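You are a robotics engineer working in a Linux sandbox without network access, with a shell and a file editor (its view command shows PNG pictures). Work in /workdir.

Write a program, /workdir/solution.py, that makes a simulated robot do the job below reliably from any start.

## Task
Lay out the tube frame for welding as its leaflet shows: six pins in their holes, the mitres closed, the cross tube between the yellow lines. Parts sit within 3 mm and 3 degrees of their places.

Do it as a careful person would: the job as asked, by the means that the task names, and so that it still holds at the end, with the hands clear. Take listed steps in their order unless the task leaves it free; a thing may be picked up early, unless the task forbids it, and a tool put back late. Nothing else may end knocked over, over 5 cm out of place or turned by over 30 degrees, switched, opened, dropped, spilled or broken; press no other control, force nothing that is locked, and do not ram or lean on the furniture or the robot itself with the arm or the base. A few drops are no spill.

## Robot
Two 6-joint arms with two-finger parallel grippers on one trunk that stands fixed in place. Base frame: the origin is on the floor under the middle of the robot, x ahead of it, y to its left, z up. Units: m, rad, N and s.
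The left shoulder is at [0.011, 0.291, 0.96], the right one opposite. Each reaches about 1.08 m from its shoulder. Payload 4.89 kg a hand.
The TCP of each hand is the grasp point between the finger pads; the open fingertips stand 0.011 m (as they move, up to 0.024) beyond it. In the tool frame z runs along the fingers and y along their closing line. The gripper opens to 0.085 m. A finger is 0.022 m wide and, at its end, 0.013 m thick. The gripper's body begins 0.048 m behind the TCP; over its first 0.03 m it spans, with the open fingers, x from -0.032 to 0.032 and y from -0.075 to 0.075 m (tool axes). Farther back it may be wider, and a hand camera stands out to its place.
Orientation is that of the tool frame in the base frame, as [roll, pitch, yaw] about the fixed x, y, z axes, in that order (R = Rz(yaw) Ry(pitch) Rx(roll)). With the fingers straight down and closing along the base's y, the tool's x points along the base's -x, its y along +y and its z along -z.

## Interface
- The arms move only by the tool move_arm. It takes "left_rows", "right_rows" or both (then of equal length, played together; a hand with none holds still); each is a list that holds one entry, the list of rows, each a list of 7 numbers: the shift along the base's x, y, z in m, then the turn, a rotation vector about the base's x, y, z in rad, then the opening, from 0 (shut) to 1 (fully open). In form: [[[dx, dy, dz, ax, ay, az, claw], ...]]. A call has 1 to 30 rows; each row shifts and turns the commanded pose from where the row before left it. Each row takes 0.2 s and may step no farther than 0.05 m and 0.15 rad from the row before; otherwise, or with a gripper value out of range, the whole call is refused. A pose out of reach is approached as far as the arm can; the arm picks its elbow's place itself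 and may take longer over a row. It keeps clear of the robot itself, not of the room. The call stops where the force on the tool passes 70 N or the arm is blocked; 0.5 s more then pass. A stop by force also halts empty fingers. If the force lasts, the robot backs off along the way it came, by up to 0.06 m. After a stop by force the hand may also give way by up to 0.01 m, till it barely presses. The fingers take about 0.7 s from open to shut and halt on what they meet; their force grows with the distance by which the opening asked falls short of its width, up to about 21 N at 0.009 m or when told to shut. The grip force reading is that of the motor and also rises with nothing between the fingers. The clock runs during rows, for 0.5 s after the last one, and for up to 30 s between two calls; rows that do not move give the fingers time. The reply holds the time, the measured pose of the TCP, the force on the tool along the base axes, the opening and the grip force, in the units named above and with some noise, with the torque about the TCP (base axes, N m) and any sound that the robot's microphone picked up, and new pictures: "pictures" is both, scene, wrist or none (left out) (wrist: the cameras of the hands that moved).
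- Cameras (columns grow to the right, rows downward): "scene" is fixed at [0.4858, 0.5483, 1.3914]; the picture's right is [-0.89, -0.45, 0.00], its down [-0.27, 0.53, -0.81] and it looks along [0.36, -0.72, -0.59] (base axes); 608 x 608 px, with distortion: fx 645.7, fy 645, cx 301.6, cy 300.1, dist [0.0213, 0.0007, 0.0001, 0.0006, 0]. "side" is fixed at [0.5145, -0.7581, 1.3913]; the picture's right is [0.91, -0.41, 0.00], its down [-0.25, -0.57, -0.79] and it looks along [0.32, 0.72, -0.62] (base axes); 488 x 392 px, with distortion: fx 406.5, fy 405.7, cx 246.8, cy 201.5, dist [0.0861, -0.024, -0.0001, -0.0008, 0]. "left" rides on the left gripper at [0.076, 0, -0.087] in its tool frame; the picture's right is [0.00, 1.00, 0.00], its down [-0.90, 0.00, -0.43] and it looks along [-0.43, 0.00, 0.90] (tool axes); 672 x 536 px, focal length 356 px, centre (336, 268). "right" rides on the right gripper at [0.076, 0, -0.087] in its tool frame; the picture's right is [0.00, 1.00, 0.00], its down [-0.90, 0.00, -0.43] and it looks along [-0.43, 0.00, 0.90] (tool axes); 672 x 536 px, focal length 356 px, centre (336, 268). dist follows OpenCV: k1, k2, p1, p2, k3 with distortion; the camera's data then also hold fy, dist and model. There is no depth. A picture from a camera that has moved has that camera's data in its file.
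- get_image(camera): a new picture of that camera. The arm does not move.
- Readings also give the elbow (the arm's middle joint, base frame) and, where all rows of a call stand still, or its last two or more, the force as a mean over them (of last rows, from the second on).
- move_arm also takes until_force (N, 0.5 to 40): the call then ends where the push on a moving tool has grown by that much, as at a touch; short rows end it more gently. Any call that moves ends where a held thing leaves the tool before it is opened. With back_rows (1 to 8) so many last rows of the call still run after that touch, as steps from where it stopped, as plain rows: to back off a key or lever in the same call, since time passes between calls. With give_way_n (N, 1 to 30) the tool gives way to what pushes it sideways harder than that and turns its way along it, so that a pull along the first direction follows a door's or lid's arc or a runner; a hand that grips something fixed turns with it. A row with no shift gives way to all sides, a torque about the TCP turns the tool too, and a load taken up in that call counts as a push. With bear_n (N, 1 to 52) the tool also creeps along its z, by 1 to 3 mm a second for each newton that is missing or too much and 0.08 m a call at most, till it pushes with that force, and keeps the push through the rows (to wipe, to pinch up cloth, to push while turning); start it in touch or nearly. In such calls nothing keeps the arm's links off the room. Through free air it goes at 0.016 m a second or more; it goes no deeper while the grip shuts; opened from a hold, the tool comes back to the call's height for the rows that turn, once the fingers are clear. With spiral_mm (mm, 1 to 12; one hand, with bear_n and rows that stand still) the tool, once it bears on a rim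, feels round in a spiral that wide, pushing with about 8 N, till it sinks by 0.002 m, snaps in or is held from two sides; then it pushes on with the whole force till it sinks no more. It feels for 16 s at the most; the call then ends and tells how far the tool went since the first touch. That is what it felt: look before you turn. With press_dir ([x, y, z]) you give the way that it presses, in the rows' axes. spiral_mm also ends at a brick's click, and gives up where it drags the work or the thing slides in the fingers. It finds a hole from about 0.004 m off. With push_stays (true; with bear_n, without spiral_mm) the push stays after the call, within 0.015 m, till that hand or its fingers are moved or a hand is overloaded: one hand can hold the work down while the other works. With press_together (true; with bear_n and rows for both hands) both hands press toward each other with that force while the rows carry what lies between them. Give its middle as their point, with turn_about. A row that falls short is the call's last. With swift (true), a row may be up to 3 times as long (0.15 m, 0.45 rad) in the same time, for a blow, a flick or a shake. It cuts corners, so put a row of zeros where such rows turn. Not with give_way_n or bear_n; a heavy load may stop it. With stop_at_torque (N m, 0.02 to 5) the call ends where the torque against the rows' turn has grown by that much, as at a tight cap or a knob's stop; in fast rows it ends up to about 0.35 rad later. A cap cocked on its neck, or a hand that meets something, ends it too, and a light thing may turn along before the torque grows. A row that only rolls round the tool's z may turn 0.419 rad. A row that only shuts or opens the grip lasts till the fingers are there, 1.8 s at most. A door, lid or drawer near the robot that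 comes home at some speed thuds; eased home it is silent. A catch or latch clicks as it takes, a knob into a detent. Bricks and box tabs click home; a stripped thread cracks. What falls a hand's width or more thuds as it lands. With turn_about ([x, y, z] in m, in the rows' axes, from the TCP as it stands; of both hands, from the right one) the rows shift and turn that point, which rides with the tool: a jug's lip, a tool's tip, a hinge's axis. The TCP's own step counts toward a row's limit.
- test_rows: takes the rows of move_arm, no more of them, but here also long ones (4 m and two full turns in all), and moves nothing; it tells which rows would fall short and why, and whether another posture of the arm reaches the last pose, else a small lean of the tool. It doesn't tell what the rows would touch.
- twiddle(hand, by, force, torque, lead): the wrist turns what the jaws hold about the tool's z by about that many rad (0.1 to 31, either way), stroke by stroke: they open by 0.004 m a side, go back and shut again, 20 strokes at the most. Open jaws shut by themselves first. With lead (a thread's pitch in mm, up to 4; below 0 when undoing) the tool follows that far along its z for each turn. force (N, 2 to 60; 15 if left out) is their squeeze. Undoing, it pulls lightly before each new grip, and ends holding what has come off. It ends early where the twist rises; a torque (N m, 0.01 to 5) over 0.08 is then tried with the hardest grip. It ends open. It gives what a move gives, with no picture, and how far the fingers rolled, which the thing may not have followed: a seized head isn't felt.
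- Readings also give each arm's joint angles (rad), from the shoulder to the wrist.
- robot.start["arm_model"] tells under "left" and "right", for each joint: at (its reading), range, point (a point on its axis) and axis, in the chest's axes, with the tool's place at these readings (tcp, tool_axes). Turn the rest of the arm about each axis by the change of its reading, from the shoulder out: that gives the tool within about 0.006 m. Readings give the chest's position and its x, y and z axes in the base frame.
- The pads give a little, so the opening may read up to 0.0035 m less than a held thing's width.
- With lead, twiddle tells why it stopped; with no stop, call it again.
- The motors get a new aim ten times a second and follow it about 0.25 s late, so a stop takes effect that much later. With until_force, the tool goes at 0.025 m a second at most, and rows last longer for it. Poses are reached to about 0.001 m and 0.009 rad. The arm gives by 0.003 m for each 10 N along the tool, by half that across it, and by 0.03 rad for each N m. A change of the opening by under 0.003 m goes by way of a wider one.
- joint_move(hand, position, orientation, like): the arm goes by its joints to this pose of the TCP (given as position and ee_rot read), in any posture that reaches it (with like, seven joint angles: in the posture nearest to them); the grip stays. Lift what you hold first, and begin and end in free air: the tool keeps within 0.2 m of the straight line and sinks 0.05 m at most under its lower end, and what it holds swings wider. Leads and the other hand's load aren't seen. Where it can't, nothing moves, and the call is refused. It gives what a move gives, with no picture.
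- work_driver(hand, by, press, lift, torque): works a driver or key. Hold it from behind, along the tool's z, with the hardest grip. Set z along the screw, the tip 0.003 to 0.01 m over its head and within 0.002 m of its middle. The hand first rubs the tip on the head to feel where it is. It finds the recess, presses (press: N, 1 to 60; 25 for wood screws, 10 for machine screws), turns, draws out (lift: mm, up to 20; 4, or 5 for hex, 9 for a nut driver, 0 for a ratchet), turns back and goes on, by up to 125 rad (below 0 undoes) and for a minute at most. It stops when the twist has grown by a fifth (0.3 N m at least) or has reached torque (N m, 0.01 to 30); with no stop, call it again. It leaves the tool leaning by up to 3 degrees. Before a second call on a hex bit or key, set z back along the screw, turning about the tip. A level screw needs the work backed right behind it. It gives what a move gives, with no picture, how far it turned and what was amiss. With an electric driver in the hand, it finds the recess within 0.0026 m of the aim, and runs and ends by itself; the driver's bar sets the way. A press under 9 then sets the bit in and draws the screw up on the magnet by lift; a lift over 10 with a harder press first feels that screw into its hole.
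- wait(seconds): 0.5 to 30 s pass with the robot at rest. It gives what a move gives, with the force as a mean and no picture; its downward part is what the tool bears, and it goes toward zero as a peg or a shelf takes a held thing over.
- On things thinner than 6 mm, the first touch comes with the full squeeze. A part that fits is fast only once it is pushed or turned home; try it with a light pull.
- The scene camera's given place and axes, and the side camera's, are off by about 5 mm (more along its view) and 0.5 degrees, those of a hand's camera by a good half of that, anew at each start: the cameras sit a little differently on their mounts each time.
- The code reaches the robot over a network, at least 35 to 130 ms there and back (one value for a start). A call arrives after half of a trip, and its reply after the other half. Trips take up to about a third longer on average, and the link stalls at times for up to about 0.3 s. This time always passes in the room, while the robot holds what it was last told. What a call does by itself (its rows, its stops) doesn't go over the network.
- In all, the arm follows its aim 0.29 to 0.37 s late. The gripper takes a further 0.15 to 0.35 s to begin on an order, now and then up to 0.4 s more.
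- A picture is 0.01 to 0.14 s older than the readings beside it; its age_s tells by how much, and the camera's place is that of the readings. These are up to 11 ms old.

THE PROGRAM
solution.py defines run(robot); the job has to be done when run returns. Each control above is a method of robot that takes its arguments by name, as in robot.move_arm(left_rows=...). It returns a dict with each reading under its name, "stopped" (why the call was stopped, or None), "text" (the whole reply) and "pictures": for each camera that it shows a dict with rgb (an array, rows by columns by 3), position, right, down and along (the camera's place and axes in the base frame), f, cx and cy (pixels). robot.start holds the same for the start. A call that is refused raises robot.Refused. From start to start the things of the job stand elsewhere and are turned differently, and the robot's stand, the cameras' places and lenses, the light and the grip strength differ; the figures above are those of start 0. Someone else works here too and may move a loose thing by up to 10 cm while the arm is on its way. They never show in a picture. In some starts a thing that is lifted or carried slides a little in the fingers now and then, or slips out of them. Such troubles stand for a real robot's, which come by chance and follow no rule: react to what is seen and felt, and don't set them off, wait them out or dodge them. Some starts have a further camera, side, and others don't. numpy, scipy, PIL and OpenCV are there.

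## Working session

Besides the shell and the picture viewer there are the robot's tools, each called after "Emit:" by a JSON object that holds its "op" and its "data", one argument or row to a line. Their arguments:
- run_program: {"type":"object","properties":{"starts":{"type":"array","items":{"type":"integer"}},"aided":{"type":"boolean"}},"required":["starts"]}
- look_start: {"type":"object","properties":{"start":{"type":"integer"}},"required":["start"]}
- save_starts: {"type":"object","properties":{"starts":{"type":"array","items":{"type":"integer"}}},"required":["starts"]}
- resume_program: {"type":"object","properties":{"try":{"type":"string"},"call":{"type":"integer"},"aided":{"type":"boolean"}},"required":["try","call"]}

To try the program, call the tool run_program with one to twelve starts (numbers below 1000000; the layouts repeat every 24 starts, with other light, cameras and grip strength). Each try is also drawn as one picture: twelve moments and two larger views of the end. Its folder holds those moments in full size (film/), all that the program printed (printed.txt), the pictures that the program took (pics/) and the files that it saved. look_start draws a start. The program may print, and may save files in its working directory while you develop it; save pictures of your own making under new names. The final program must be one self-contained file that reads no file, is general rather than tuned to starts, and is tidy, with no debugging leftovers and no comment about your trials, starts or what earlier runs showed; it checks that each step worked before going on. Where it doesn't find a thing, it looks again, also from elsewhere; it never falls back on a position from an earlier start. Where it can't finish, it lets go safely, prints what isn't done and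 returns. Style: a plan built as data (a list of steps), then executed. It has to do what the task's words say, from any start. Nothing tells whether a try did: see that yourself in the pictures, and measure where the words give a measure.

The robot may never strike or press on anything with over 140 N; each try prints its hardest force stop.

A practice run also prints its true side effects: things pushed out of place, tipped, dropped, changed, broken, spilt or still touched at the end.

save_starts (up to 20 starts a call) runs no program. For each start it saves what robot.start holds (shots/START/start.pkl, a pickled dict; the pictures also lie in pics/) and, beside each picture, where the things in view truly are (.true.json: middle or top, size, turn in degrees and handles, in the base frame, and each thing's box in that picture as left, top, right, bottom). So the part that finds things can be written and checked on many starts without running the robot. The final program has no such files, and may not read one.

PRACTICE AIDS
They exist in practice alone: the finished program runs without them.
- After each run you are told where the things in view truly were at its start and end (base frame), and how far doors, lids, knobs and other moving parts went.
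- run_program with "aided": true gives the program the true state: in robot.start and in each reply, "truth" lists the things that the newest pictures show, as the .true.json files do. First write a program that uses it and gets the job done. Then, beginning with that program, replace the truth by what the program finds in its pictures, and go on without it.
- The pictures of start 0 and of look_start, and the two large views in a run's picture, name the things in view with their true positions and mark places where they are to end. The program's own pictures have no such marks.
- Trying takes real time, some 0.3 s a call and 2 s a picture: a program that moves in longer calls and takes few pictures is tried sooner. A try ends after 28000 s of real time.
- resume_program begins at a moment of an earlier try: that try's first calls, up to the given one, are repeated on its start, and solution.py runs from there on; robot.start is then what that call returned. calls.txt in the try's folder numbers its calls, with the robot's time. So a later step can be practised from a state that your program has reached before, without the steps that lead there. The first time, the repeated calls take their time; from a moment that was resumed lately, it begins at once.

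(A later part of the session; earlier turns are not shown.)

View /workdir/dev/a.png

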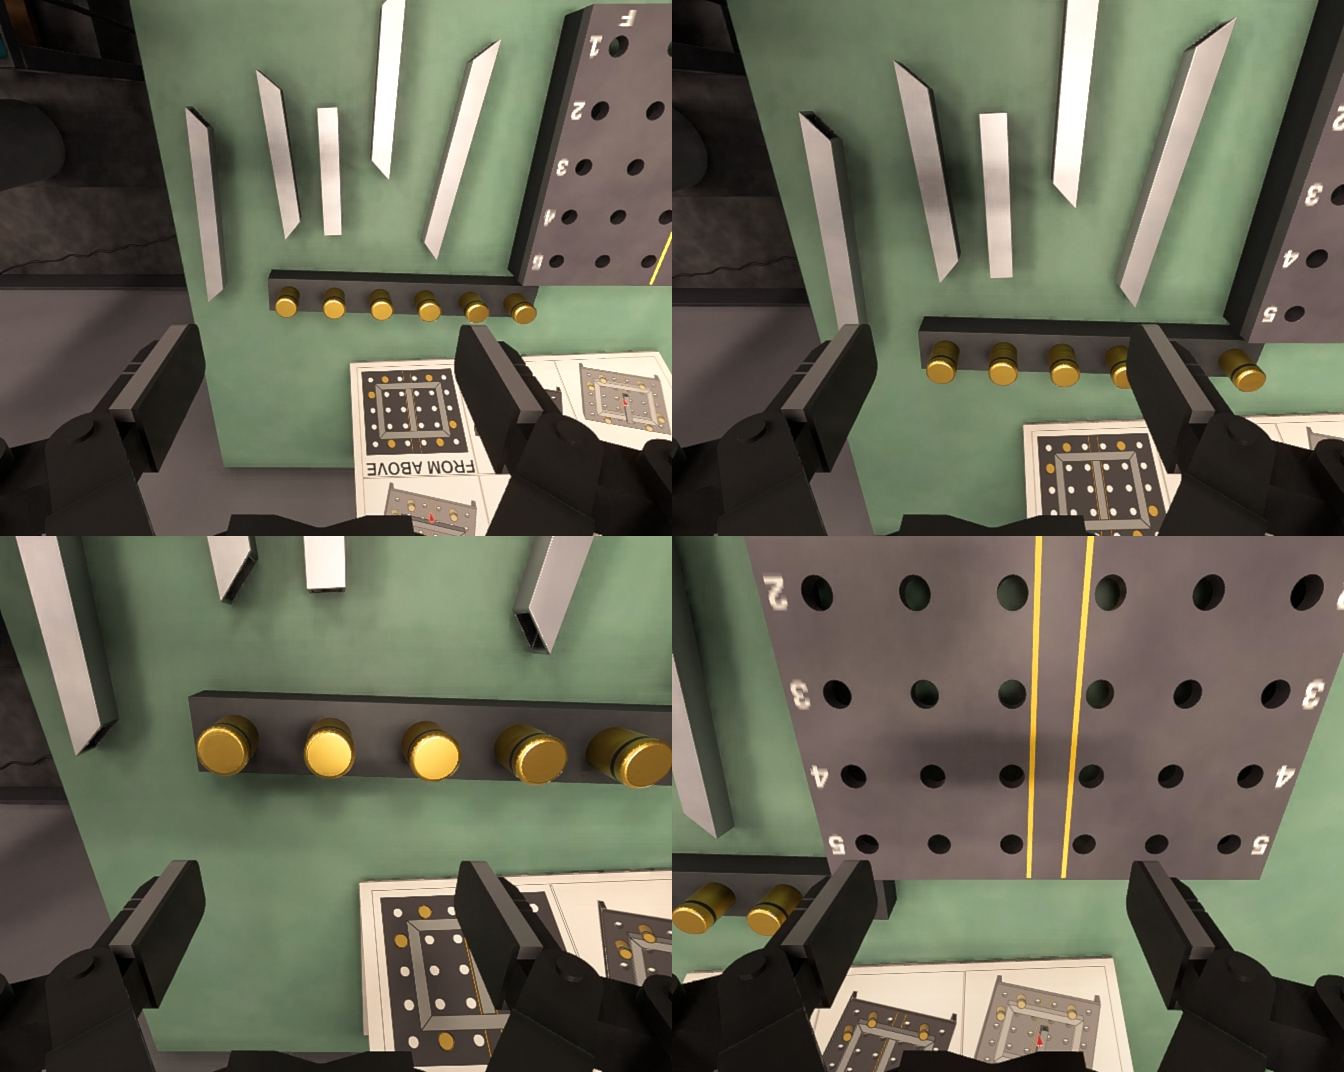

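View /workdir/dev/b.png

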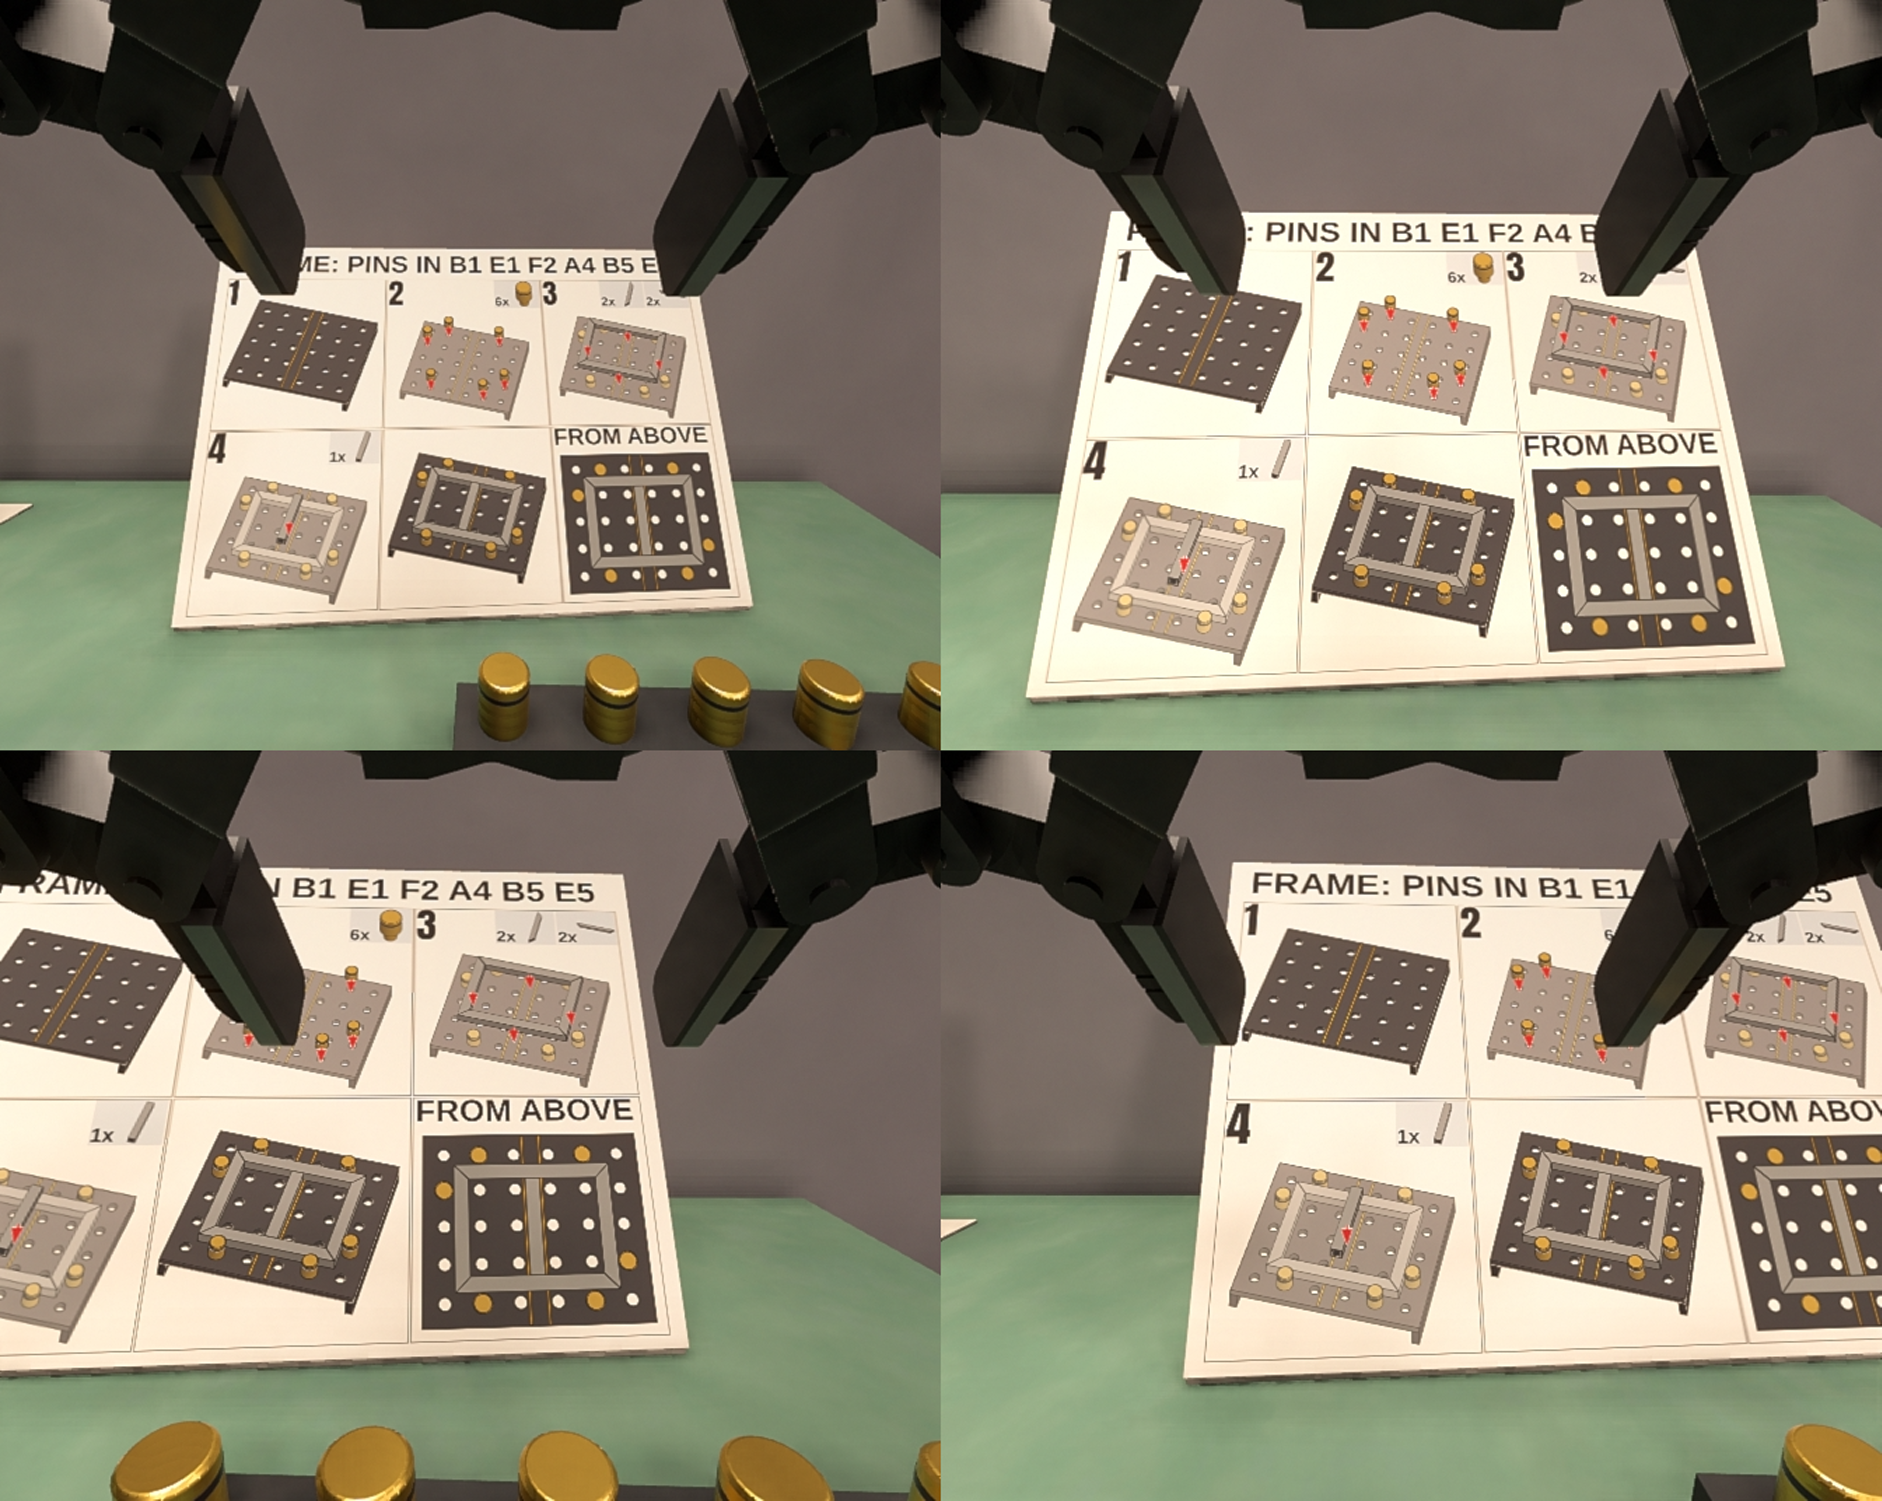

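```bash
cd /workdir; cat > dev/kin.py <<'E'
import numpy as np, pickle
from scipy.spatial.transform import Rotation as Rot
class Arm:
    def __init__(s, start, hand):
        m=start['arm_model'][hand]; keep=[0,1,3,4,5,6]
        s.at=np.array(m['at'])[keep]; s.rng=np.array(m['range'])[keep]
        c=np.array(start['chest position'])
        s.pt=np.array(m['point'])[keep]+c; s.ax=np.array(m['axis'])[keep]; s.ax/=np.linalg.norm(s.ax,axis=1)[:,None]
        s.tcp=np.array(m['tcp'])+c; s.R=np.array(m['tool_axes']).T
    def fk(s,q):
        R=np.eye(3); t=np.zeros(3); P=[];A=[]
        for p,a,d in zip(s.pt,s.ax,q-s.at):
            P.append(R@p+t); A.append(R@a)
            Q=Rot.from_rotvec(a*d).as_matrix()
            t=t+R@(p-Q@p); R=R@Q
        return R@s.tcp+t,R@s.R,np.array(P),np.array(A)
    def ik(s,p,R,q):
        q=np.array(q,float)
        for i in range(100):
            p0,R0,P,A=s.fk(q)
            e=np.r_[p-p0,Rot.from_matrix(R@R0.T).as_rotvec()]
            if np.linalg.norm(e)<1e-5: return q,True
            J=np.vstack([np.cross(A,p0-P).T,A.T])
            d=J.T@np.linalg.solve(J@J.T+1e-5*np.eye(6),e)
            q=q+d*min(1,0.3/np.abs(d).max()); q[2]=max(q[2],0.02)
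        return q,False
def pose(yaw,tilt):
    """yaw: direction in which the tool leans outward; camera behind for tilt>0"""
    return (Rot.from_euler('z', yaw) * Rot.from_euler('y', -tilt) * Rot.from_euler('xyz', [np.pi, 0, np.pi])).as_matrix()
if __name__=='__main__':
    st=pickle.load(open('shots/0/start.pkl','rb')); a=Arm(st,'right')
    for r in pickle.load(open('runs/004_start0/log.pkl','rb')):
        q=np.array(r['right_joint angles'])[[0,1,3,4,5,6]]
        print((a.fk(q)[0]-r['right_position']).round(4))
    for name,p,yaws in [('pin',(0.975,-0.079,0.785),[0,20,40]),('pin hi',(0.975,-0.079,0.85),[0,20,40]),('B5',(0.89,0.165,0.80),[20,40,60]),('B5hi',(0.89,0.165,0.84),[20,40,60]),('A4',(0.84,0.215,0.84),[20,40,60]),('shortA',(0.79,0.19,0.83),[0]),('long5',(0.866,0.09,0.83),[90])]:
        for yaw in yaws:
            out=[]
            for tilt in [0,10,15,20,25,30,35,40,45]:
                q,ok=a.ik(np.array(p),pose(np.radians(yaw),np.radians(tilt)),a.at)
                out.append(f'{tilt}:{q[2]:.2f}' if ok else f'{tilt}:--')
            print(name,yaw,' '.join(out),q.round(2))
E
python3 dev/kin.py
python3 - <<'E'
import cv2, numpy as np, pickle
ims=[]
for i in range(24):
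    s=pickle.load(open(f'shots/{i}/start.pkl','rb')); c=s['pictures']['left']
    xs=np.arange(1.0,0.6,-0.001); ys=np.arange(0.3,-0.25,-0.00125)
    xs=np.arange(1.0,0.6,-0.00125)
    X,Y=np.meshgrid(xs,ys,indexing='ij'); P=np.stack([X,Y,X*0+0.78],-1)-c['position']
    z=P@c['along']; u=c['f']*(P@c['right'])/z+c['cx']; v=c['f']*(P@c['down'])/z+c['cy']
    im=cv2.remap(c['rgb'][:,:,::-1].copy(),u.astype('f4'),v.astype('f4'),cv2.INTER_LINEAR)
    for x in (0.7,0.8,0.9): cv2.line(im,(0,int((1-x)/.00125)),(20,int((1-x)/.00125)),(0,0,255))
    for y in (0.2,0.1,0,-0.1): cv2.line(im,(int((0.3-y)/.00125),300),(int((0.3-y)/.00125),320),(0,0,255))
    cv2.putText(im,str(i),(10,30),0,1,(0,255,255),2)
    ims.append(im)
cv2.imwrite('dev/a.png',np.vstack([np.hstack(ims[k:k+4]) for k in range(0,24,4)]))
E
```

```text
[ 0.0002 -0.0002 -0.0008]
[-0.     -0.0011  0.0007]
[-0.      0.0002 -0.0003]
[-0.0002 -0.001  -0.0007]
[-0.0004 -0.0007 -0.0015]
[-0.0004  0.0007 -0.0008]
[ 0.0002 -0.0003  0.0005]
[ 0.0005 -0.0008  0.0002]
[-0.     -0.0004  0.0008]
[ 0.0004 -0.0002  0.    ]
[ 0.0005 -0.0005 -0.0002]
pin 0 0:-- 10:-- 15:0.22 20:0.46 25:0.60 30:0.71 35:0.78 40:0.84 45:0.88 [0.27 1.25 0.88 2.9  1.76 0.19]
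pin 20 0:-- 10:-- 15:0.30 20:0.52 25:0.66 30:0.76 35:0.84 40:0.91 45:0.95 [ 0.19  1.22  0.95  2.95  1.46 -0.11]
pin 40 0:-- 10:-- 15:0.23 20:0.48 25:0.62 30:0.73 35:0.81 40:0.87 45:0.92 [ 0.12  1.23  0.92  2.84  1.18 -0.43]
pin hi 0 0:-- 10:-- 15:-- 20:0.41 25:0.58 30:0.70 35:0.78 40:0.85 45:0.90 [0.27 1.15 0.9  2.82 1.76 0.19]
pin hi 20 0:-- 10:-- 15:0.19 20:0.48 25:0.64 30:0.75 35:0.84 40:0.92 45:0.97 [ 0.19  1.12  0.97  2.87  1.46 -0.11]
pin hi 40 0:-- 10:-- 15:0.04 20:0.43 25:0.60 30:0.72 35:0.81 40:0.88 45:0.93 [ 0.12  1.13  0.93  2.76  1.18 -0.43]
B5 20 0:-- 10:-- 15:-- 20:-- 25:0.05 30:0.38 35:0.52 40:0.61 45:0.67 [0.51 1.33 0.67 2.77 1.68 0.11]
B5 40 0:-- 10:-- 15:-- 20:-- 25:0.20 30:0.44 35:0.57 40:0.66 45:0.72 [ 0.44  1.3   0.72  2.79  1.39 -0.19]
B5 60 0:-- 10:-- 15:-- 20:-- 25:-- 30:0.32 35:0.48 40:0.57 45:0.64 [ 0.37  1.33  0.64  2.63  1.11 -0.51]
B5hi 20 0:-- 10:-- 15:-- 20:-- 25:-- 30:0.37 35:0.52 40:0.61 45:0.68 [0.51 1.27 0.68 2.73 1.68 0.11]
B5hi 40 0:-- 10:-- 15:-- 20:-- 25:0.15 30:0.42 35:0.57 40:0.66 45:0.73 [ 0.44  1.24  0.73  2.75  1.39 -0.19]
B5hi 60 0:-- 10:-- 15:-- 20:-- 25:-- 30:0.30 35:0.47 40:0.58 45:0.65 [ 0.37  1.27  0.65  2.59  1.11 -0.51]
A4 20 0:-- 10:-- 15:-- 20:-- 25:0.24 30:0.45 35:0.58 40:0.66 45:0.73 [0.59 1.25 0.73 2.74 1.74 0.17]
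A4 40 0:-- 10:-- 15:-- 20:-- 25:0.35 30:0.53 35:0.65 40:0.73 45:0.80 [ 0.52  1.21  0.8   2.79  1.44 -0.13]
A4 60 0:-- 10:-- 15:-- 20:-- 25:0.25 30:0.46 35:0.59 40:0.68 45:0.75 [ 0.45  1.23  0.75  2.67  1.16 -0.45]
shortA 0 0:-- 10:0.09 15:0.40 20:0.55 25:0.66 30:0.74 35:0.80 40:0.85 45:0.89 [0.67 1.17 0.89 2.73 2.02 0.51]
long5 90 0:-- 10:-- 15:-- 20:0.30 25:0.43 30:0.53 35:0.60 40:0.66 45:0.70 [ 0.24  1.21  0.7   2.15  0.81 -1.23]
```

View /workdir/dev/a.png

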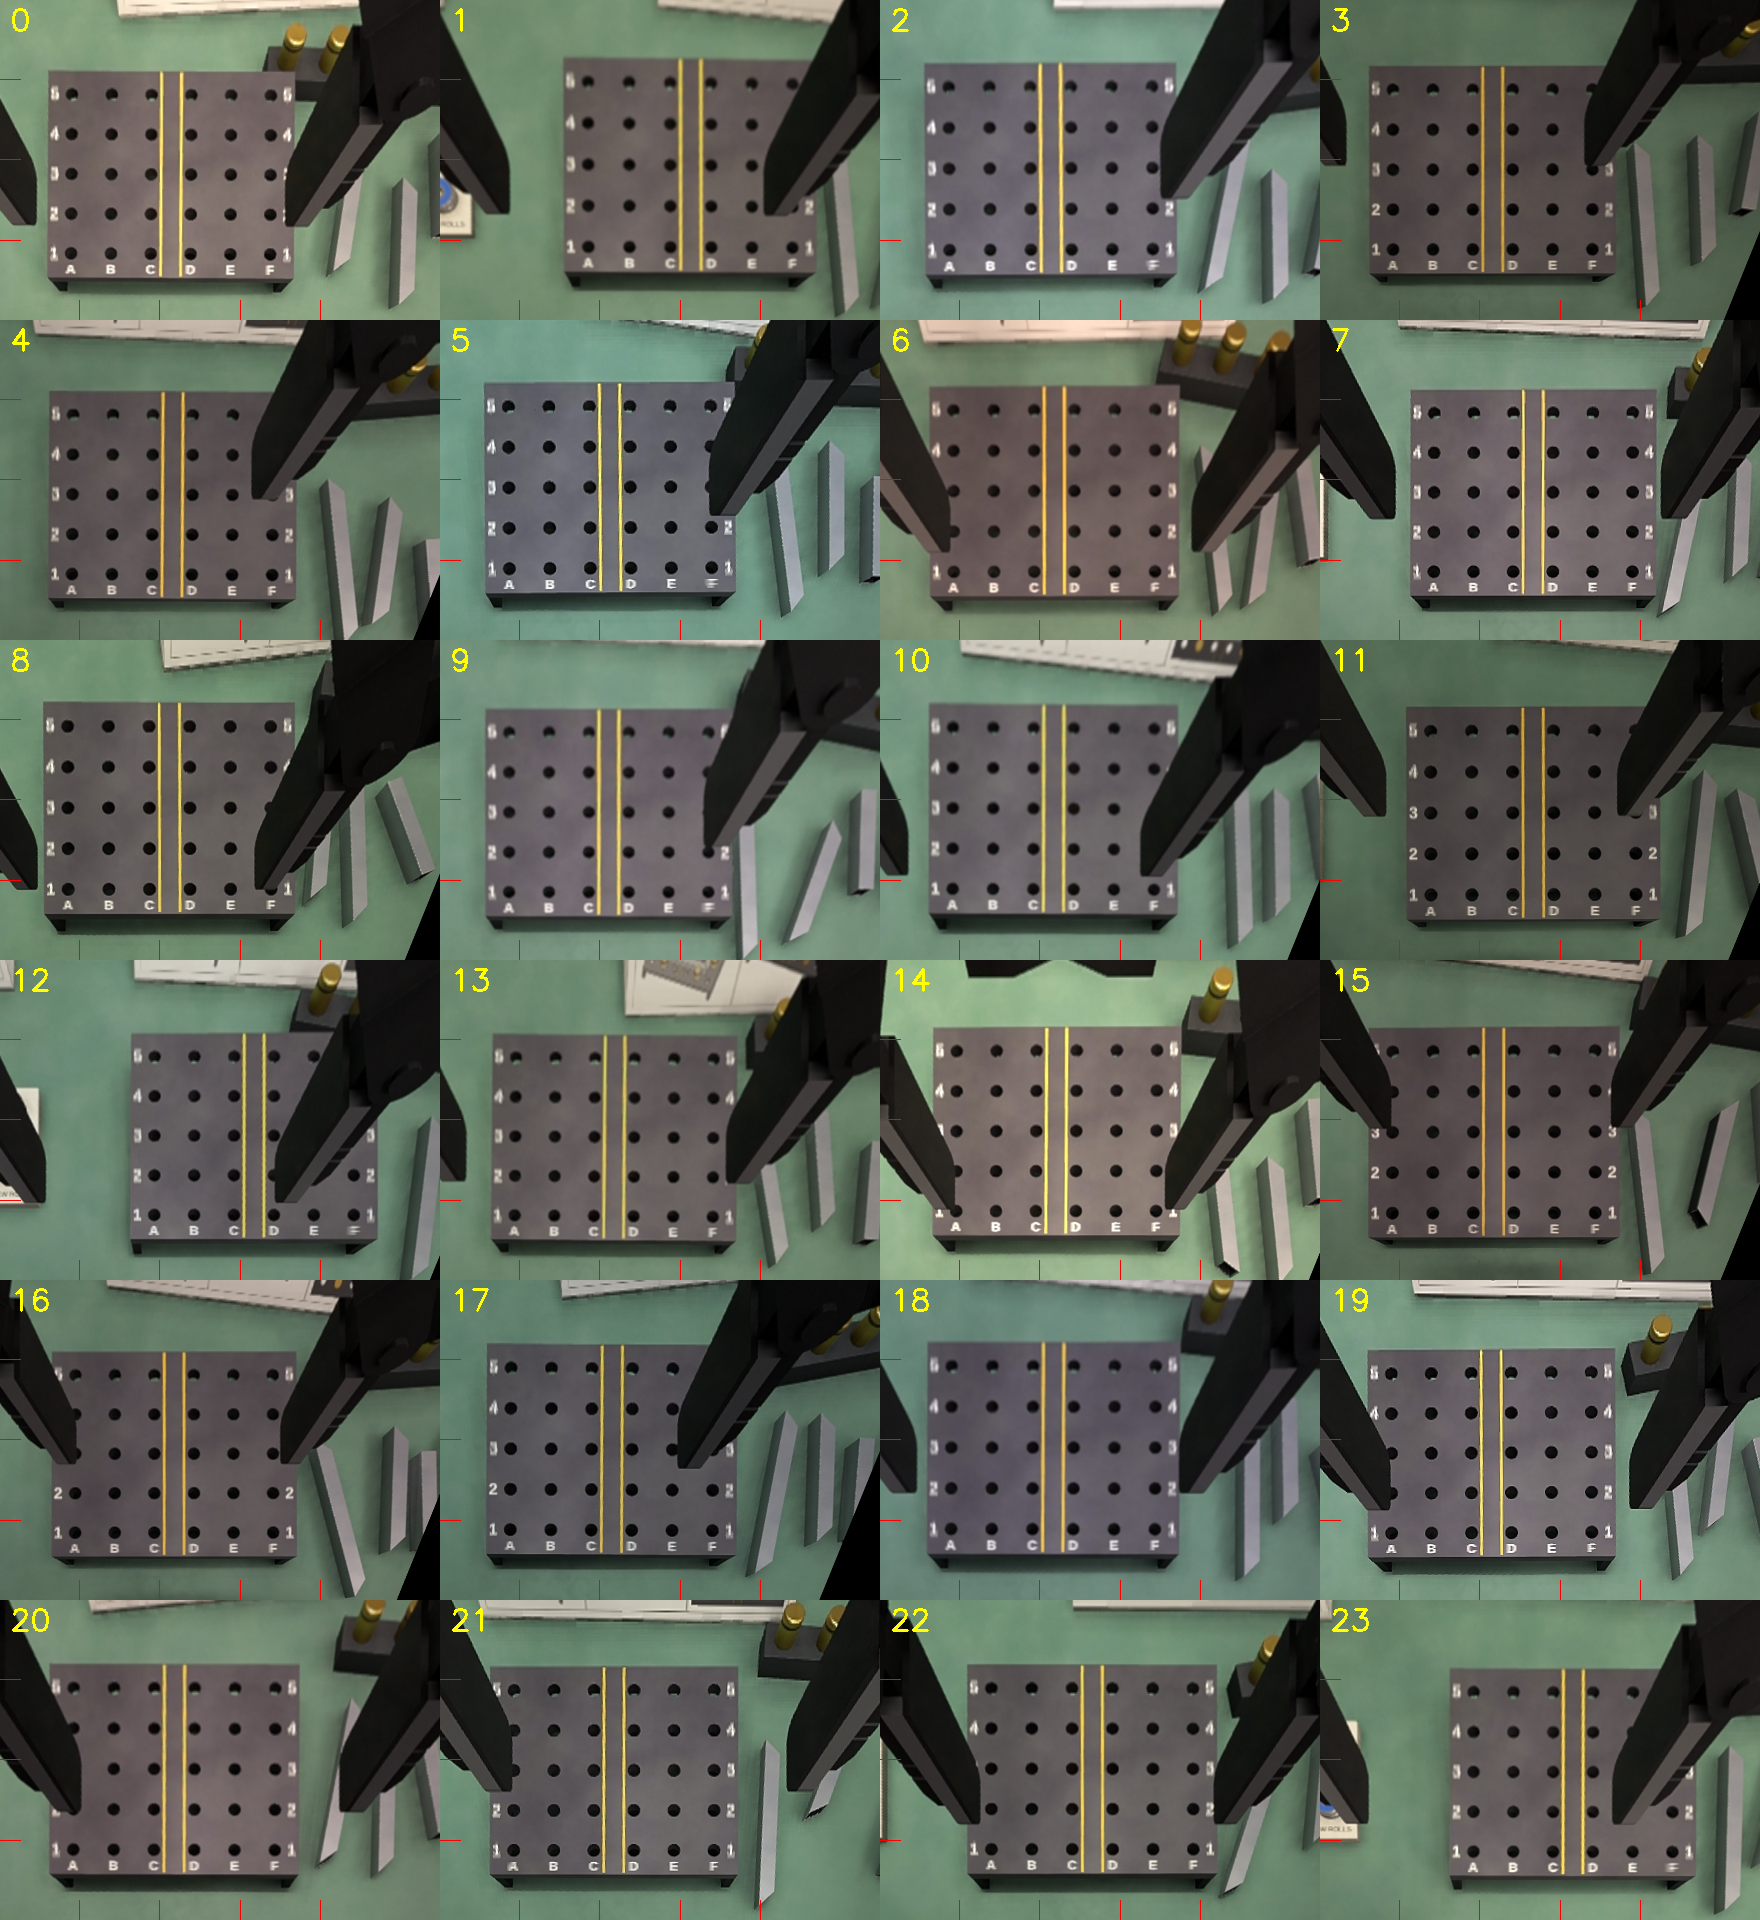

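```bash
cd /workdir; cat > dev/expbase.py <<'E'
import numpy as np, pickle
from scipy.spatial.transform import Rotation as Rot
D=np.radians
def attitude(yaw, lean):
    u=np.array([np.cos(yaw),np.sin(yaw),0]); k=np.array([0,0,1.0])
    z=-k*np.cos(lean)+u*np.sin(lean); x=u*np.cos(lean)+k*np.sin(lean)
    return np.column_stack([x,np.cross(z,x),z])
class H:
    def __init__(s,robot):
        s.robot=robot; s.r=robot.start; s.log=[('start',robot.start)]; s.yaw=np.pi; s.lean=0; s.claw=1.0
        s.p=np.array(s.r['right_position'])
    def call(s,tag,rows,**k):
        s.r=s.robot.move_arm(right_rows=[[list(map(float,r)) for r in rows]],**k); s.log.append((tag,s.r)); r=s.r
        extra=[l for l in r['text'].split('\n') if not l.startswith(('left_','right_','chest','t:','right joints'))]
        print(tag,r['t'],'cmd',s.p.round(4),'err',((r['right_position']-s.p)*1000).round(1),'rot',np.degrees(Rot.from_matrix(Rot.from_euler('xyz',r['right_ee_rot']).as_matrix()@attitude(s.yaw,s.lean).T).as_rotvec()).round(2),'F',r.get('right_mean force',r['right_wrist_force']),'T',r['right_ft_torque'],'open',r['right_opening'],r['right_finger_force'],'q',r['right_joint angles'],r['stopped'],[e[:300] for e in extra if not e.startswith('truth')])
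        return r
    def go(s,tag,p,yaw=None,lean=None,claw=None,step=0.04,rest=2,**k):
        yaw=s.yaw if yaw is None else yaw; lean=s.lean if lean is None else lean
        if claw is not None: s.claw=claw
        p=np.array(p,float)
        n=int(max(1,np.ceil(np.linalg.norm(p-s.p)/step),np.ceil(np.hypot(yaw-s.yaw,lean-s.lean)/0.14)))
        Rs=[attitude(s.yaw+(yaw-s.yaw)*i/n,s.lean+(lean-s.lean)*i/n) for i in range(n+1)]
        rows=[list((p-s.p)/n)+list(Rot.from_matrix(Rs[i+1]@Rs[i].T).as_rotvec())+[s.claw] for i in range(n)]+[[0]*6+[s.claw]]*rest
        s.p=p; s.yaw=yaw; s.lean=lean
        while len(rows)>30:
            s.call(tag+'.',rows[:25]); rows=rows[25:]
        return s.call(tag,rows,**k)
    def park(s):
        d=np.array([0.42,0.45,1.10])-s.r['left_position']; n=int(np.ceil(np.linalg.norm(d)/0.045))
        s.r=s.robot.move_arm(left_rows=[[list(d/n)+[0,0,0,1]]*n])
    def save(s): pickle.dump(s.log,open('log.pkl','wb'))
E
cat dev/expbase.py > solution.py; cat >> solution.py <<'E'
def run(robot):
    h=H(robot); h.park(); W=dict(pictures='wrist')
    h.go('a',[0.78,0.05,0.98],**W)
    for i in range(3): h.go('still',h.p)
    for i in range(4): h.go('x+',h.p+[0.0003,0,0])
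    for i in range(4): h.go('x-',h.p-[0.0003,0,0])
    for i in range(4): h.go('y+',h.p+[0,0.001,0])
    for i in range(4): h.go('y-',h.p-[0,0.001,0])
    h.go('b',[0.80,0.08,0.88],**W)
    h.go('c',[0.78,0.08,0.92],D(90),D(20),**W)
    h.go('d',[0.78,0.08,0.86],D(90),D(25),**W)
    h.go('e',[0.76,0.04,0.93],D(180),D(10),**W)
    h.go('f',[0.78,0.03,0.92],D(270),D(0),**W)
    h.go('g',[0.76,0.06,0.93],D(360),D(25),**W)
    h.go('h',[0.78,0.08,0.85],D(360),D(30),**W)
    h.go('i',[0.886,0.16,0.85],D(370),D(33),**W)
    h.go('j',[0.886,0.01,0.88],D(350),D(33),**W)
    h.go('k',[0.94,-0.15,0.88],D(345),D(30),**W)
    h.go('l',[0.947,-0.066,0.83],D(350),D(30),claw=0.45,rest=5,pictures='both')
    print(robot.test_rows(right_rows=[[[0.2,0,0,0,0,0,1]]]))
    h.save()
E
```

```text
(no output)
```

Emit:
{"op": "run_program", "data": {
  "starts": [0]
}}

```text
start 0: the program ran to its end; ended at 60 s after 33 calls; force stops 0; side effects: none; picture: runs/005_start0/film.png
truly, at the start (base frame, m): locating pin middle [0.947, -0.066, 0.77], turned -92.0 degrees; locating pin middle [0.945, -0.12, 0.77], turned -92.0 degrees; locating pin middle [0.944, -0.174, 0.77], turned -92.0 degrees; locating pin middle [0.942, -0.228, 0.77], turned -92.0 degrees; locating pin middle [0.94, -0.282, 0.77], turned -92.0 degrees; locating pin middle [0.938, -0.336, 0.77], turned -92.0 degrees; long mitred tube middle [0.785, -0.157, 0.75], turned 172.0 degrees; short mitred tube middle [0.718, -0.232, 0.75], turned 178.0 degrees; short mitred tube middle [0.784, -0.337, 0.75], turned 6.0 degrees; long mitred tube middle [0.843, -0.422, 0.75], turned -3.0 degrees; cross tube middle [0.799, -0.286, 0.75], turned 2.0 degrees
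truly, at the end (base frame, m): locating pin middle [0.947, -0.066, 0.77], turned -92.0 degrees; locating pin middle [0.945, -0.12, 0.77], turned -92.0 degrees; locating pin middle [0.944, -0.174, 0.77], turned -92.0 degrees; locating pin middle [0.942, -0.228, 0.77], turned -92.0 degrees; locating pin middle [0.94, -0.282, 0.77], turned -92.0 degrees; locating pin middle [0.938, -0.336, 0.77], turned -92.0 degrees; long mitred tube middle [0.785, -0.157, 0.75], turned 172.0 degrees; short mitred tube middle [0.718, -0.232, 0.75], turned 178.0 degrees; short mitred tube middle [0.784, -0.337, 0.75], turned 6.0 degrees; long mitred tube middle [0.843, -0.422, 0.75], turned -3.0 degrees; cross tube middle [0.799, -0.286, 0.75], turned 2.0 degrees; black pin block middle [0.943, -0.201, 0.753], turned -92.0 degrees; leaflet middle [1.143, -0.046, 0.873], turned -87.0 degrees
 1.571, 0.422] None []
b 33.5 cmd [0.8  0.08 0.88] err [ 0.4  1.3 -1.5] rot [ 0.03 -0.   -0.03] F [0.31, 0.55, -0.27] T [0.01, 0.02, 0.02] open 0.0851 0.0 q [0.445, 1.175, 0.0, 0.407, 1.581, 1.571, 0.445] None []
c 37.1 cmd [0.78 0.08 0.92] err [ 0.2  0.3 -0.4] rot [ 0.11 -0.09 -0.02] F [0.12, 0.22, -0.06] T [0.03, -0.01, 0.0] open 0.0851 0.0 q [0.363, 0.922, 0.0, 0.862, 1.916, 1.244, 1.955] None []
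d 38.6 cmd [0.78 0.08 0.86] err [ 0.9 -0.5 -1.4] rot [-0.13 -0.08  0.2 ] F [0.07, 0.15, 0.16] T [-0.06, 0.02, 0.01] open 0.0851 0.1 q [0.34, 0.958, 0.0, 0.981, 2.094, 1.162, 1.941] None []
e 42.2 cmd [0.76 0.04 0.93] err [-0.2  1.2 -2.2] rot [ 0.09  0.03 -0.34] F [0.02, 0.02, -0.12] T [0.0, 0.01, 0.0] open 0.0851 0.1 q [0.401, 1.07, 0.0, 0.456, 1.365, 1.501, 0.401] None []
f 45.7 cmd [0.78 0.03 0.92] err [0.7 0.1 0.1] rot [ 0.11  0.21 -0.13] F [0.11, -0.13, 0.23] T [-0.02, -0.02, -0.02] open 0.0851 0.0 q [0.4, 0.965, 0.0, 0.707, 1.67, 1.567, -1.171] None []
g 49.3 cmd [0.76 0.06 0.93] err [-0.3  0.2 -0.9] rot [ 0.03  0.08 -0.1 ] F [-0.23, 0.09, 0.35] T [0.02, -0.01, -0.02] open 0.0851 0.1 q [0.501, 0.784, 0.0, 1.18, 2.351, 1.775, -2.679] None []
h 51.1 cmd [0.78 0.08 0.85] err [ 0.3 -0.3 -1.8] rot [ 0.08 -0.08 -0.13] F [0.31, 0.38, -0.09] T [0.05, -0.01, 0.05] open 0.0851 0.1 q [0.522, 0.934, 0.0, 1.171, 2.571, 1.822, -2.677] None []
i 53.0 cmd [0.886 0.16  0.85 ] err [-1.2  0.1 -1.6] rot [0.17 0.03 0.2 ] F [0.99, 0.81, 0.28] T [0.0, 0.01, 0.02] open 0.0851 0.2 q [0.524, 1.302, 0.0, 0.457, 2.309, 1.754, -2.847] None []
j 55.0 cmd [0.886 0.01  0.88 ] err [0.1 1.5 0.6] rot [0.09 0.1  0.02] F [-0.21, -0.66, 0.39] T [-0.02, 0.01, 0.02] open 0.0851 0.0 q [0.415, 1.038, 0.0, 0.895, 2.429, 1.876, -2.63] None []
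k 57.2 cmd [ 0.94 -0.15  0.88] err [-0.6 -0.7 -1.4] rot [-0.07  0.05  0.06] F [0.42, -0.24, -0.15] T [0.0, 0.0, -0.01] open 0.0851 0.1 q [0.211, 0.997, 0.0, 0.962, 2.431, 1.801, -2.726] None []
l 59.5 cmd [ 0.947 -0.066  0.83 ] err [-1.8 -0.2 -2.5] rot [ 0.06 -0.09 -0.04] F [0.27, 0.23, 0.17] T [0.0, -0.03, 0.02] open 0.0381 0.1 q [0.297, 1.15, 0.0, 0.794, 2.421, 1.799, -2.724] None []
{'stopped': None, 'text': 'right hand would fall short: row 1 (row 1: joint 3 at its end (1 is at the shoulder); short by 0.132 m and 0.0 rad; no clear posture reaches the last pose from here)', 'right hand would fall short': 'row 1 (row 1: joint 3 at its end (1 is at the shoulder); short by 0.132 m and 0.0 rad; no clear posture reaches the last pose from here)', 'pictures': {}}
```

```bash
cd /workdir; cut -c1-200 runs/005_start0/printed.txt | head -22; cat > dev/show.py <<'E'
import pickle, cv2, numpy as np, sys
def show(path,tags=None,cols=3,cam='right',out='dev/a.png',scale=1.0):
    log=pickle.load(open(path,'rb')); ims=[]
    for k,(t,r) in enumerate(log):
        if cam in r.get('pictures',{}) and (tags is None or t in tags or k in tags):
            im=r['pictures'][cam]['rgb'][:,:,::-1].copy(); cv2.putText(im,f'{k} {t}',(5,25),0,0.8,(0,255,255),2); ims.append(im)
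    while len(ims)%cols: ims.append(ims[0]*0)
    M=np.vstack([np.hstack(ims[k:k+cols]) for k in range(0,len(ims),cols)])
    cv2.imwrite(out,cv2.resize(M,None,fx=scale,fy=scale,interpolation=cv2.INTER_AREA if scale<1 else cv2.INTER_CUBIC))
if __name__=='__main__': show(sys.argv[1],sys.argv[2].split(',') if len(sys.argv)>2 else None)
E
python3 dev/show.py runs/005_start0/log.pkl a,b,c,d,e,f,g,h,i,j,k,l
```

```text
a 6.1 cmd [0.78 0.05 0.98] err [ 0.2  0.4 -1. ] rot [ 0.03 -0.   -0.03] F [0.44, 0.58, 0.26] T [0.01, -0.02, 0.01] open 0.0851 0.0 q [0.422, 1.005, 0.0, 0.48, 1.485, 1.571, 0.422] None []
still 7.5 cmd [0.78 0.05 0.98] err [ 0.2  0.4 -1. ] rot [ 0.03 -0.   -0.03] F [0.05, 0.1, -0.04] T [0.0, 0.01, -0.02] open 0.0851 0.1 q [0.422, 1.005, 0.0, 0.48, 1.485, 1.571, 0.422] None []
still 8.8 cmd [0.78 0.05 0.98] err [ 0.2  0.4 -1. ] rot [ 0.03 -0.   -0.03] F [-0.01, 0.15, -0.05] T [0.01, 0.0, -0.03] open 0.0851 0.1 q [0.422, 1.005, 0.0, 0.48, 1.485, 1.571, 0.422] None []
still 10.2 cmd [0.78 0.05 0.98] err [ 0.2  0.4 -1. ] rot [ 0.03 -0.   -0.03] F [-0.17, -0.01, -0.09] T [0.02, 0.02, 0.01] open 0.0851 0.0 q [0.422, 1.005, 0.0, 0.48, 1.485, 1.571, 0.422] None []
x+ 11.5 cmd [0.7803 0.05   0.98  ] err [-0.1  0.4 -1. ] rot [ 0.03 -0.   -0.03] F [-0.01, -0.12, 0.17] T [0.03, -0.01, 0.01] open 0.0851 0.0 q [0.422, 1.005, 0.0, 0.48, 1.485, 1.571, 0.422] None []
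x+ 12.8 cmd [0.7806 0.05   0.98  ] err [ 0.   0.2 -0.7] rot [ 0.03 -0.   -0.03] F [0.19, -0.33, 0.12] T [-0.01, -0.03, 0.0] open 0.0851 0.0 q [0.421, 1.009, 0.0, 0.473, 1.482, 1.571, 0.422] None []
x+ 14.2 cmd [0.7809 0.05   0.98  ] err [-0.3  0.2 -0.7] rot [ 0.03 -0.   -0.03] F [-0.02, -0.25, 0.07] T [0.0, -0.02, -0.01] open 0.0851 0.1 q [0.421, 1.009, 0.0, 0.473, 1.482, 1.571, 0.422] None []
x+ 15.5 cmd [0.7812 0.05   0.98  ] err [ 0.8 -0.5 -0.5] rot [ 0.03 -0.   -0.03] F [-0.12, 0.13, 0.14] T [0.0, -0.03, 0.0] open 0.0851 0.1 q [0.421, 1.012, 0.0, 0.464, 1.478, 1.571, 0.421] None []
x- 16.9 cmd [0.7809 0.05   0.98  ] err [ 0.8  0.4 -0.4] rot [ 0.03 -0.   -0.03] F [-0.28, 0.14, -0.24] T [-0.03, -0.01, 0.0] open 0.0851 0.0 q [0.422, 1.014, 0.0, 0.464, 1.478, 1.571, 0.422] None []
x- 18.2 cmd [0.7806 0.05   0.98  ] err [ 1.1  0.4 -0.4] rot [ 0.03 -0.   -0.03] F [0.16, 0.04, -0.22] T [-0.01, 0.01, 0.03] open 0.0851 0.1 q [0.421, 1.014, 0.0, 0.464, 1.478, 1.571, 0.422] None []
x- 19.6 cmd [0.7803 0.05   0.98  ] err [ 1.4  0.4 -0.4] rot [ 0.03 -0.   -0.03] F [0.07, -0.1, -0.04] T [-0.01, -0.02, 0.01] open 0.0851 0.1 q [0.421, 1.014, 0.0, 0.464, 1.478, 1.571, 0.422] None []
x- 20.9 cmd [0.78 0.05 0.98] err [ 0.8  0.  -0.4] rot [ 0.03 -0.   -0.03] F [-0.28, 0.0, -0.26] T [-0.02, 0.05, -0.03] open 0.0851 0.2 q [0.421, 1.009, 0.0, 0.475, 1.482, 1.571, 0.422] None []
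y+ 22.4 cmd [0.78  0.051 0.98 ] err [ 0.3 -0.  -0.6] rot [ 0.03 -0.   -0.03] F [-0.13, 0.15, 0.01] T [0.0, 0.03, 0.0] open 0.0851 0.0 q [0.422, 1.009, 0.0, 0.473, 1.482, 1.571, 0.422] None []
y+ 23.7 cmd [0.78  0.052 0.98 ] err [ 0.8  0.4 -0.9] rot [ 0.03 -0.   -0.03] F [-0.06, -0.06, -0.04] T [-0.02, -0.04, 0.03] open 0.0851 0.1 q [0.424, 1.014, 0.0, 0.463, 1.477, 1.571, 0.424] None []
y+ 25.1 cmd [0.78  0.053 0.98 ] err [ 0.3  0.2 -0.5] rot [ 0.03 -0.   -0.03] F [0.1, 0.17, 0.18] T [-0.02, -0.01, 0.01] open 0.0851 0.0 q [0.426, 1.014, 0.0, 0.461, 1.477, 1.571, 0.426] None []
y+ 26.4 cmd [0.78  0.054 0.98 ] err [ 0.6  0.7 -0.7] rot [ 0.03 -0.   -0.03] F [0.0, 0.11, -0.01] T [0.0, -0.03, -0.02] open 0.0851 0.0 q [0.426, 1.021, 0.0, 0.45, 1.471, 1.571, 0.426] None []
y- 27.7 cmd [0.78  0.053 0.98 ] err [ 0.3 -0.  -0.6] rot [ 0.03 -0.   -0.03] F [0.1, -0.24, -0.44] T [-0.01, -0.04, -0.02] open 0.0851 0.0 q [0.424, 1.014, 0.0, 0.463, 1.477, 1.571, 0.426] None []
y- 29.1 cmd [0.78  0.052 0.98 ] err [ 0.7  0.3 -0.6] rot [ 0.03 -0.   -0.03] F [0.25, 0.29, 0.09] T [-0.01, 0.0, -0.01] open 0.0851 0.1 q [0.424, 1.014, 0.0, 0.463, 1.477, 1.571, 0.424] None []
y- 30.4 cmd [0.78  0.051 0.98 ] err [ 1.5  0.3 -0.8] rot [ 0.03 -0.   -0.03] F [-0.2, -0.36, -0.27] T [-0.01, -0.02, -0.01] open 0.0851 0.1 q [0.422, 1.014, 0.0, 0.464, 1.478, 1.571, 0.422] None []
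y- 31.8 cmd [0.78 0.05 0.98] err [ 0.7 -0.1 -0.5] rot [ 0.03 -0.   -0.03] F [0.14, 0.31, -0.01] T [-0.02, -0.02, 0.01] open 0.0851 0.2 q [0.421, 1.007, 0.0, 0.475, 1.484, 1.571, 0.422] None []
b 33.5 cmd [0.8  0.08 0.88] err [ 0.4  1.3 -1.5] rot [ 0.03 -0.   -0.03] F [0.31, 0.55, -0.27] T [0.01, 0.02, 0.02] open 0.0851 0.0 q [0.445, 1.175, 0.0, 0.407, 1.581, 1.571, 0.445] None []
c 37.1 cmd [0.78 0.08 0.92] err [ 0.2  0.3 -0.4] rot [ 0.11 -0.09 -0.02] F [0.12, 0.22, -0.06] T [0.03, -0.01, 0.0] open 0.0851 0.0 q [0.363, 0.922, 0.0, 0.862, 1.916, 1.244, 1.955] None []
```

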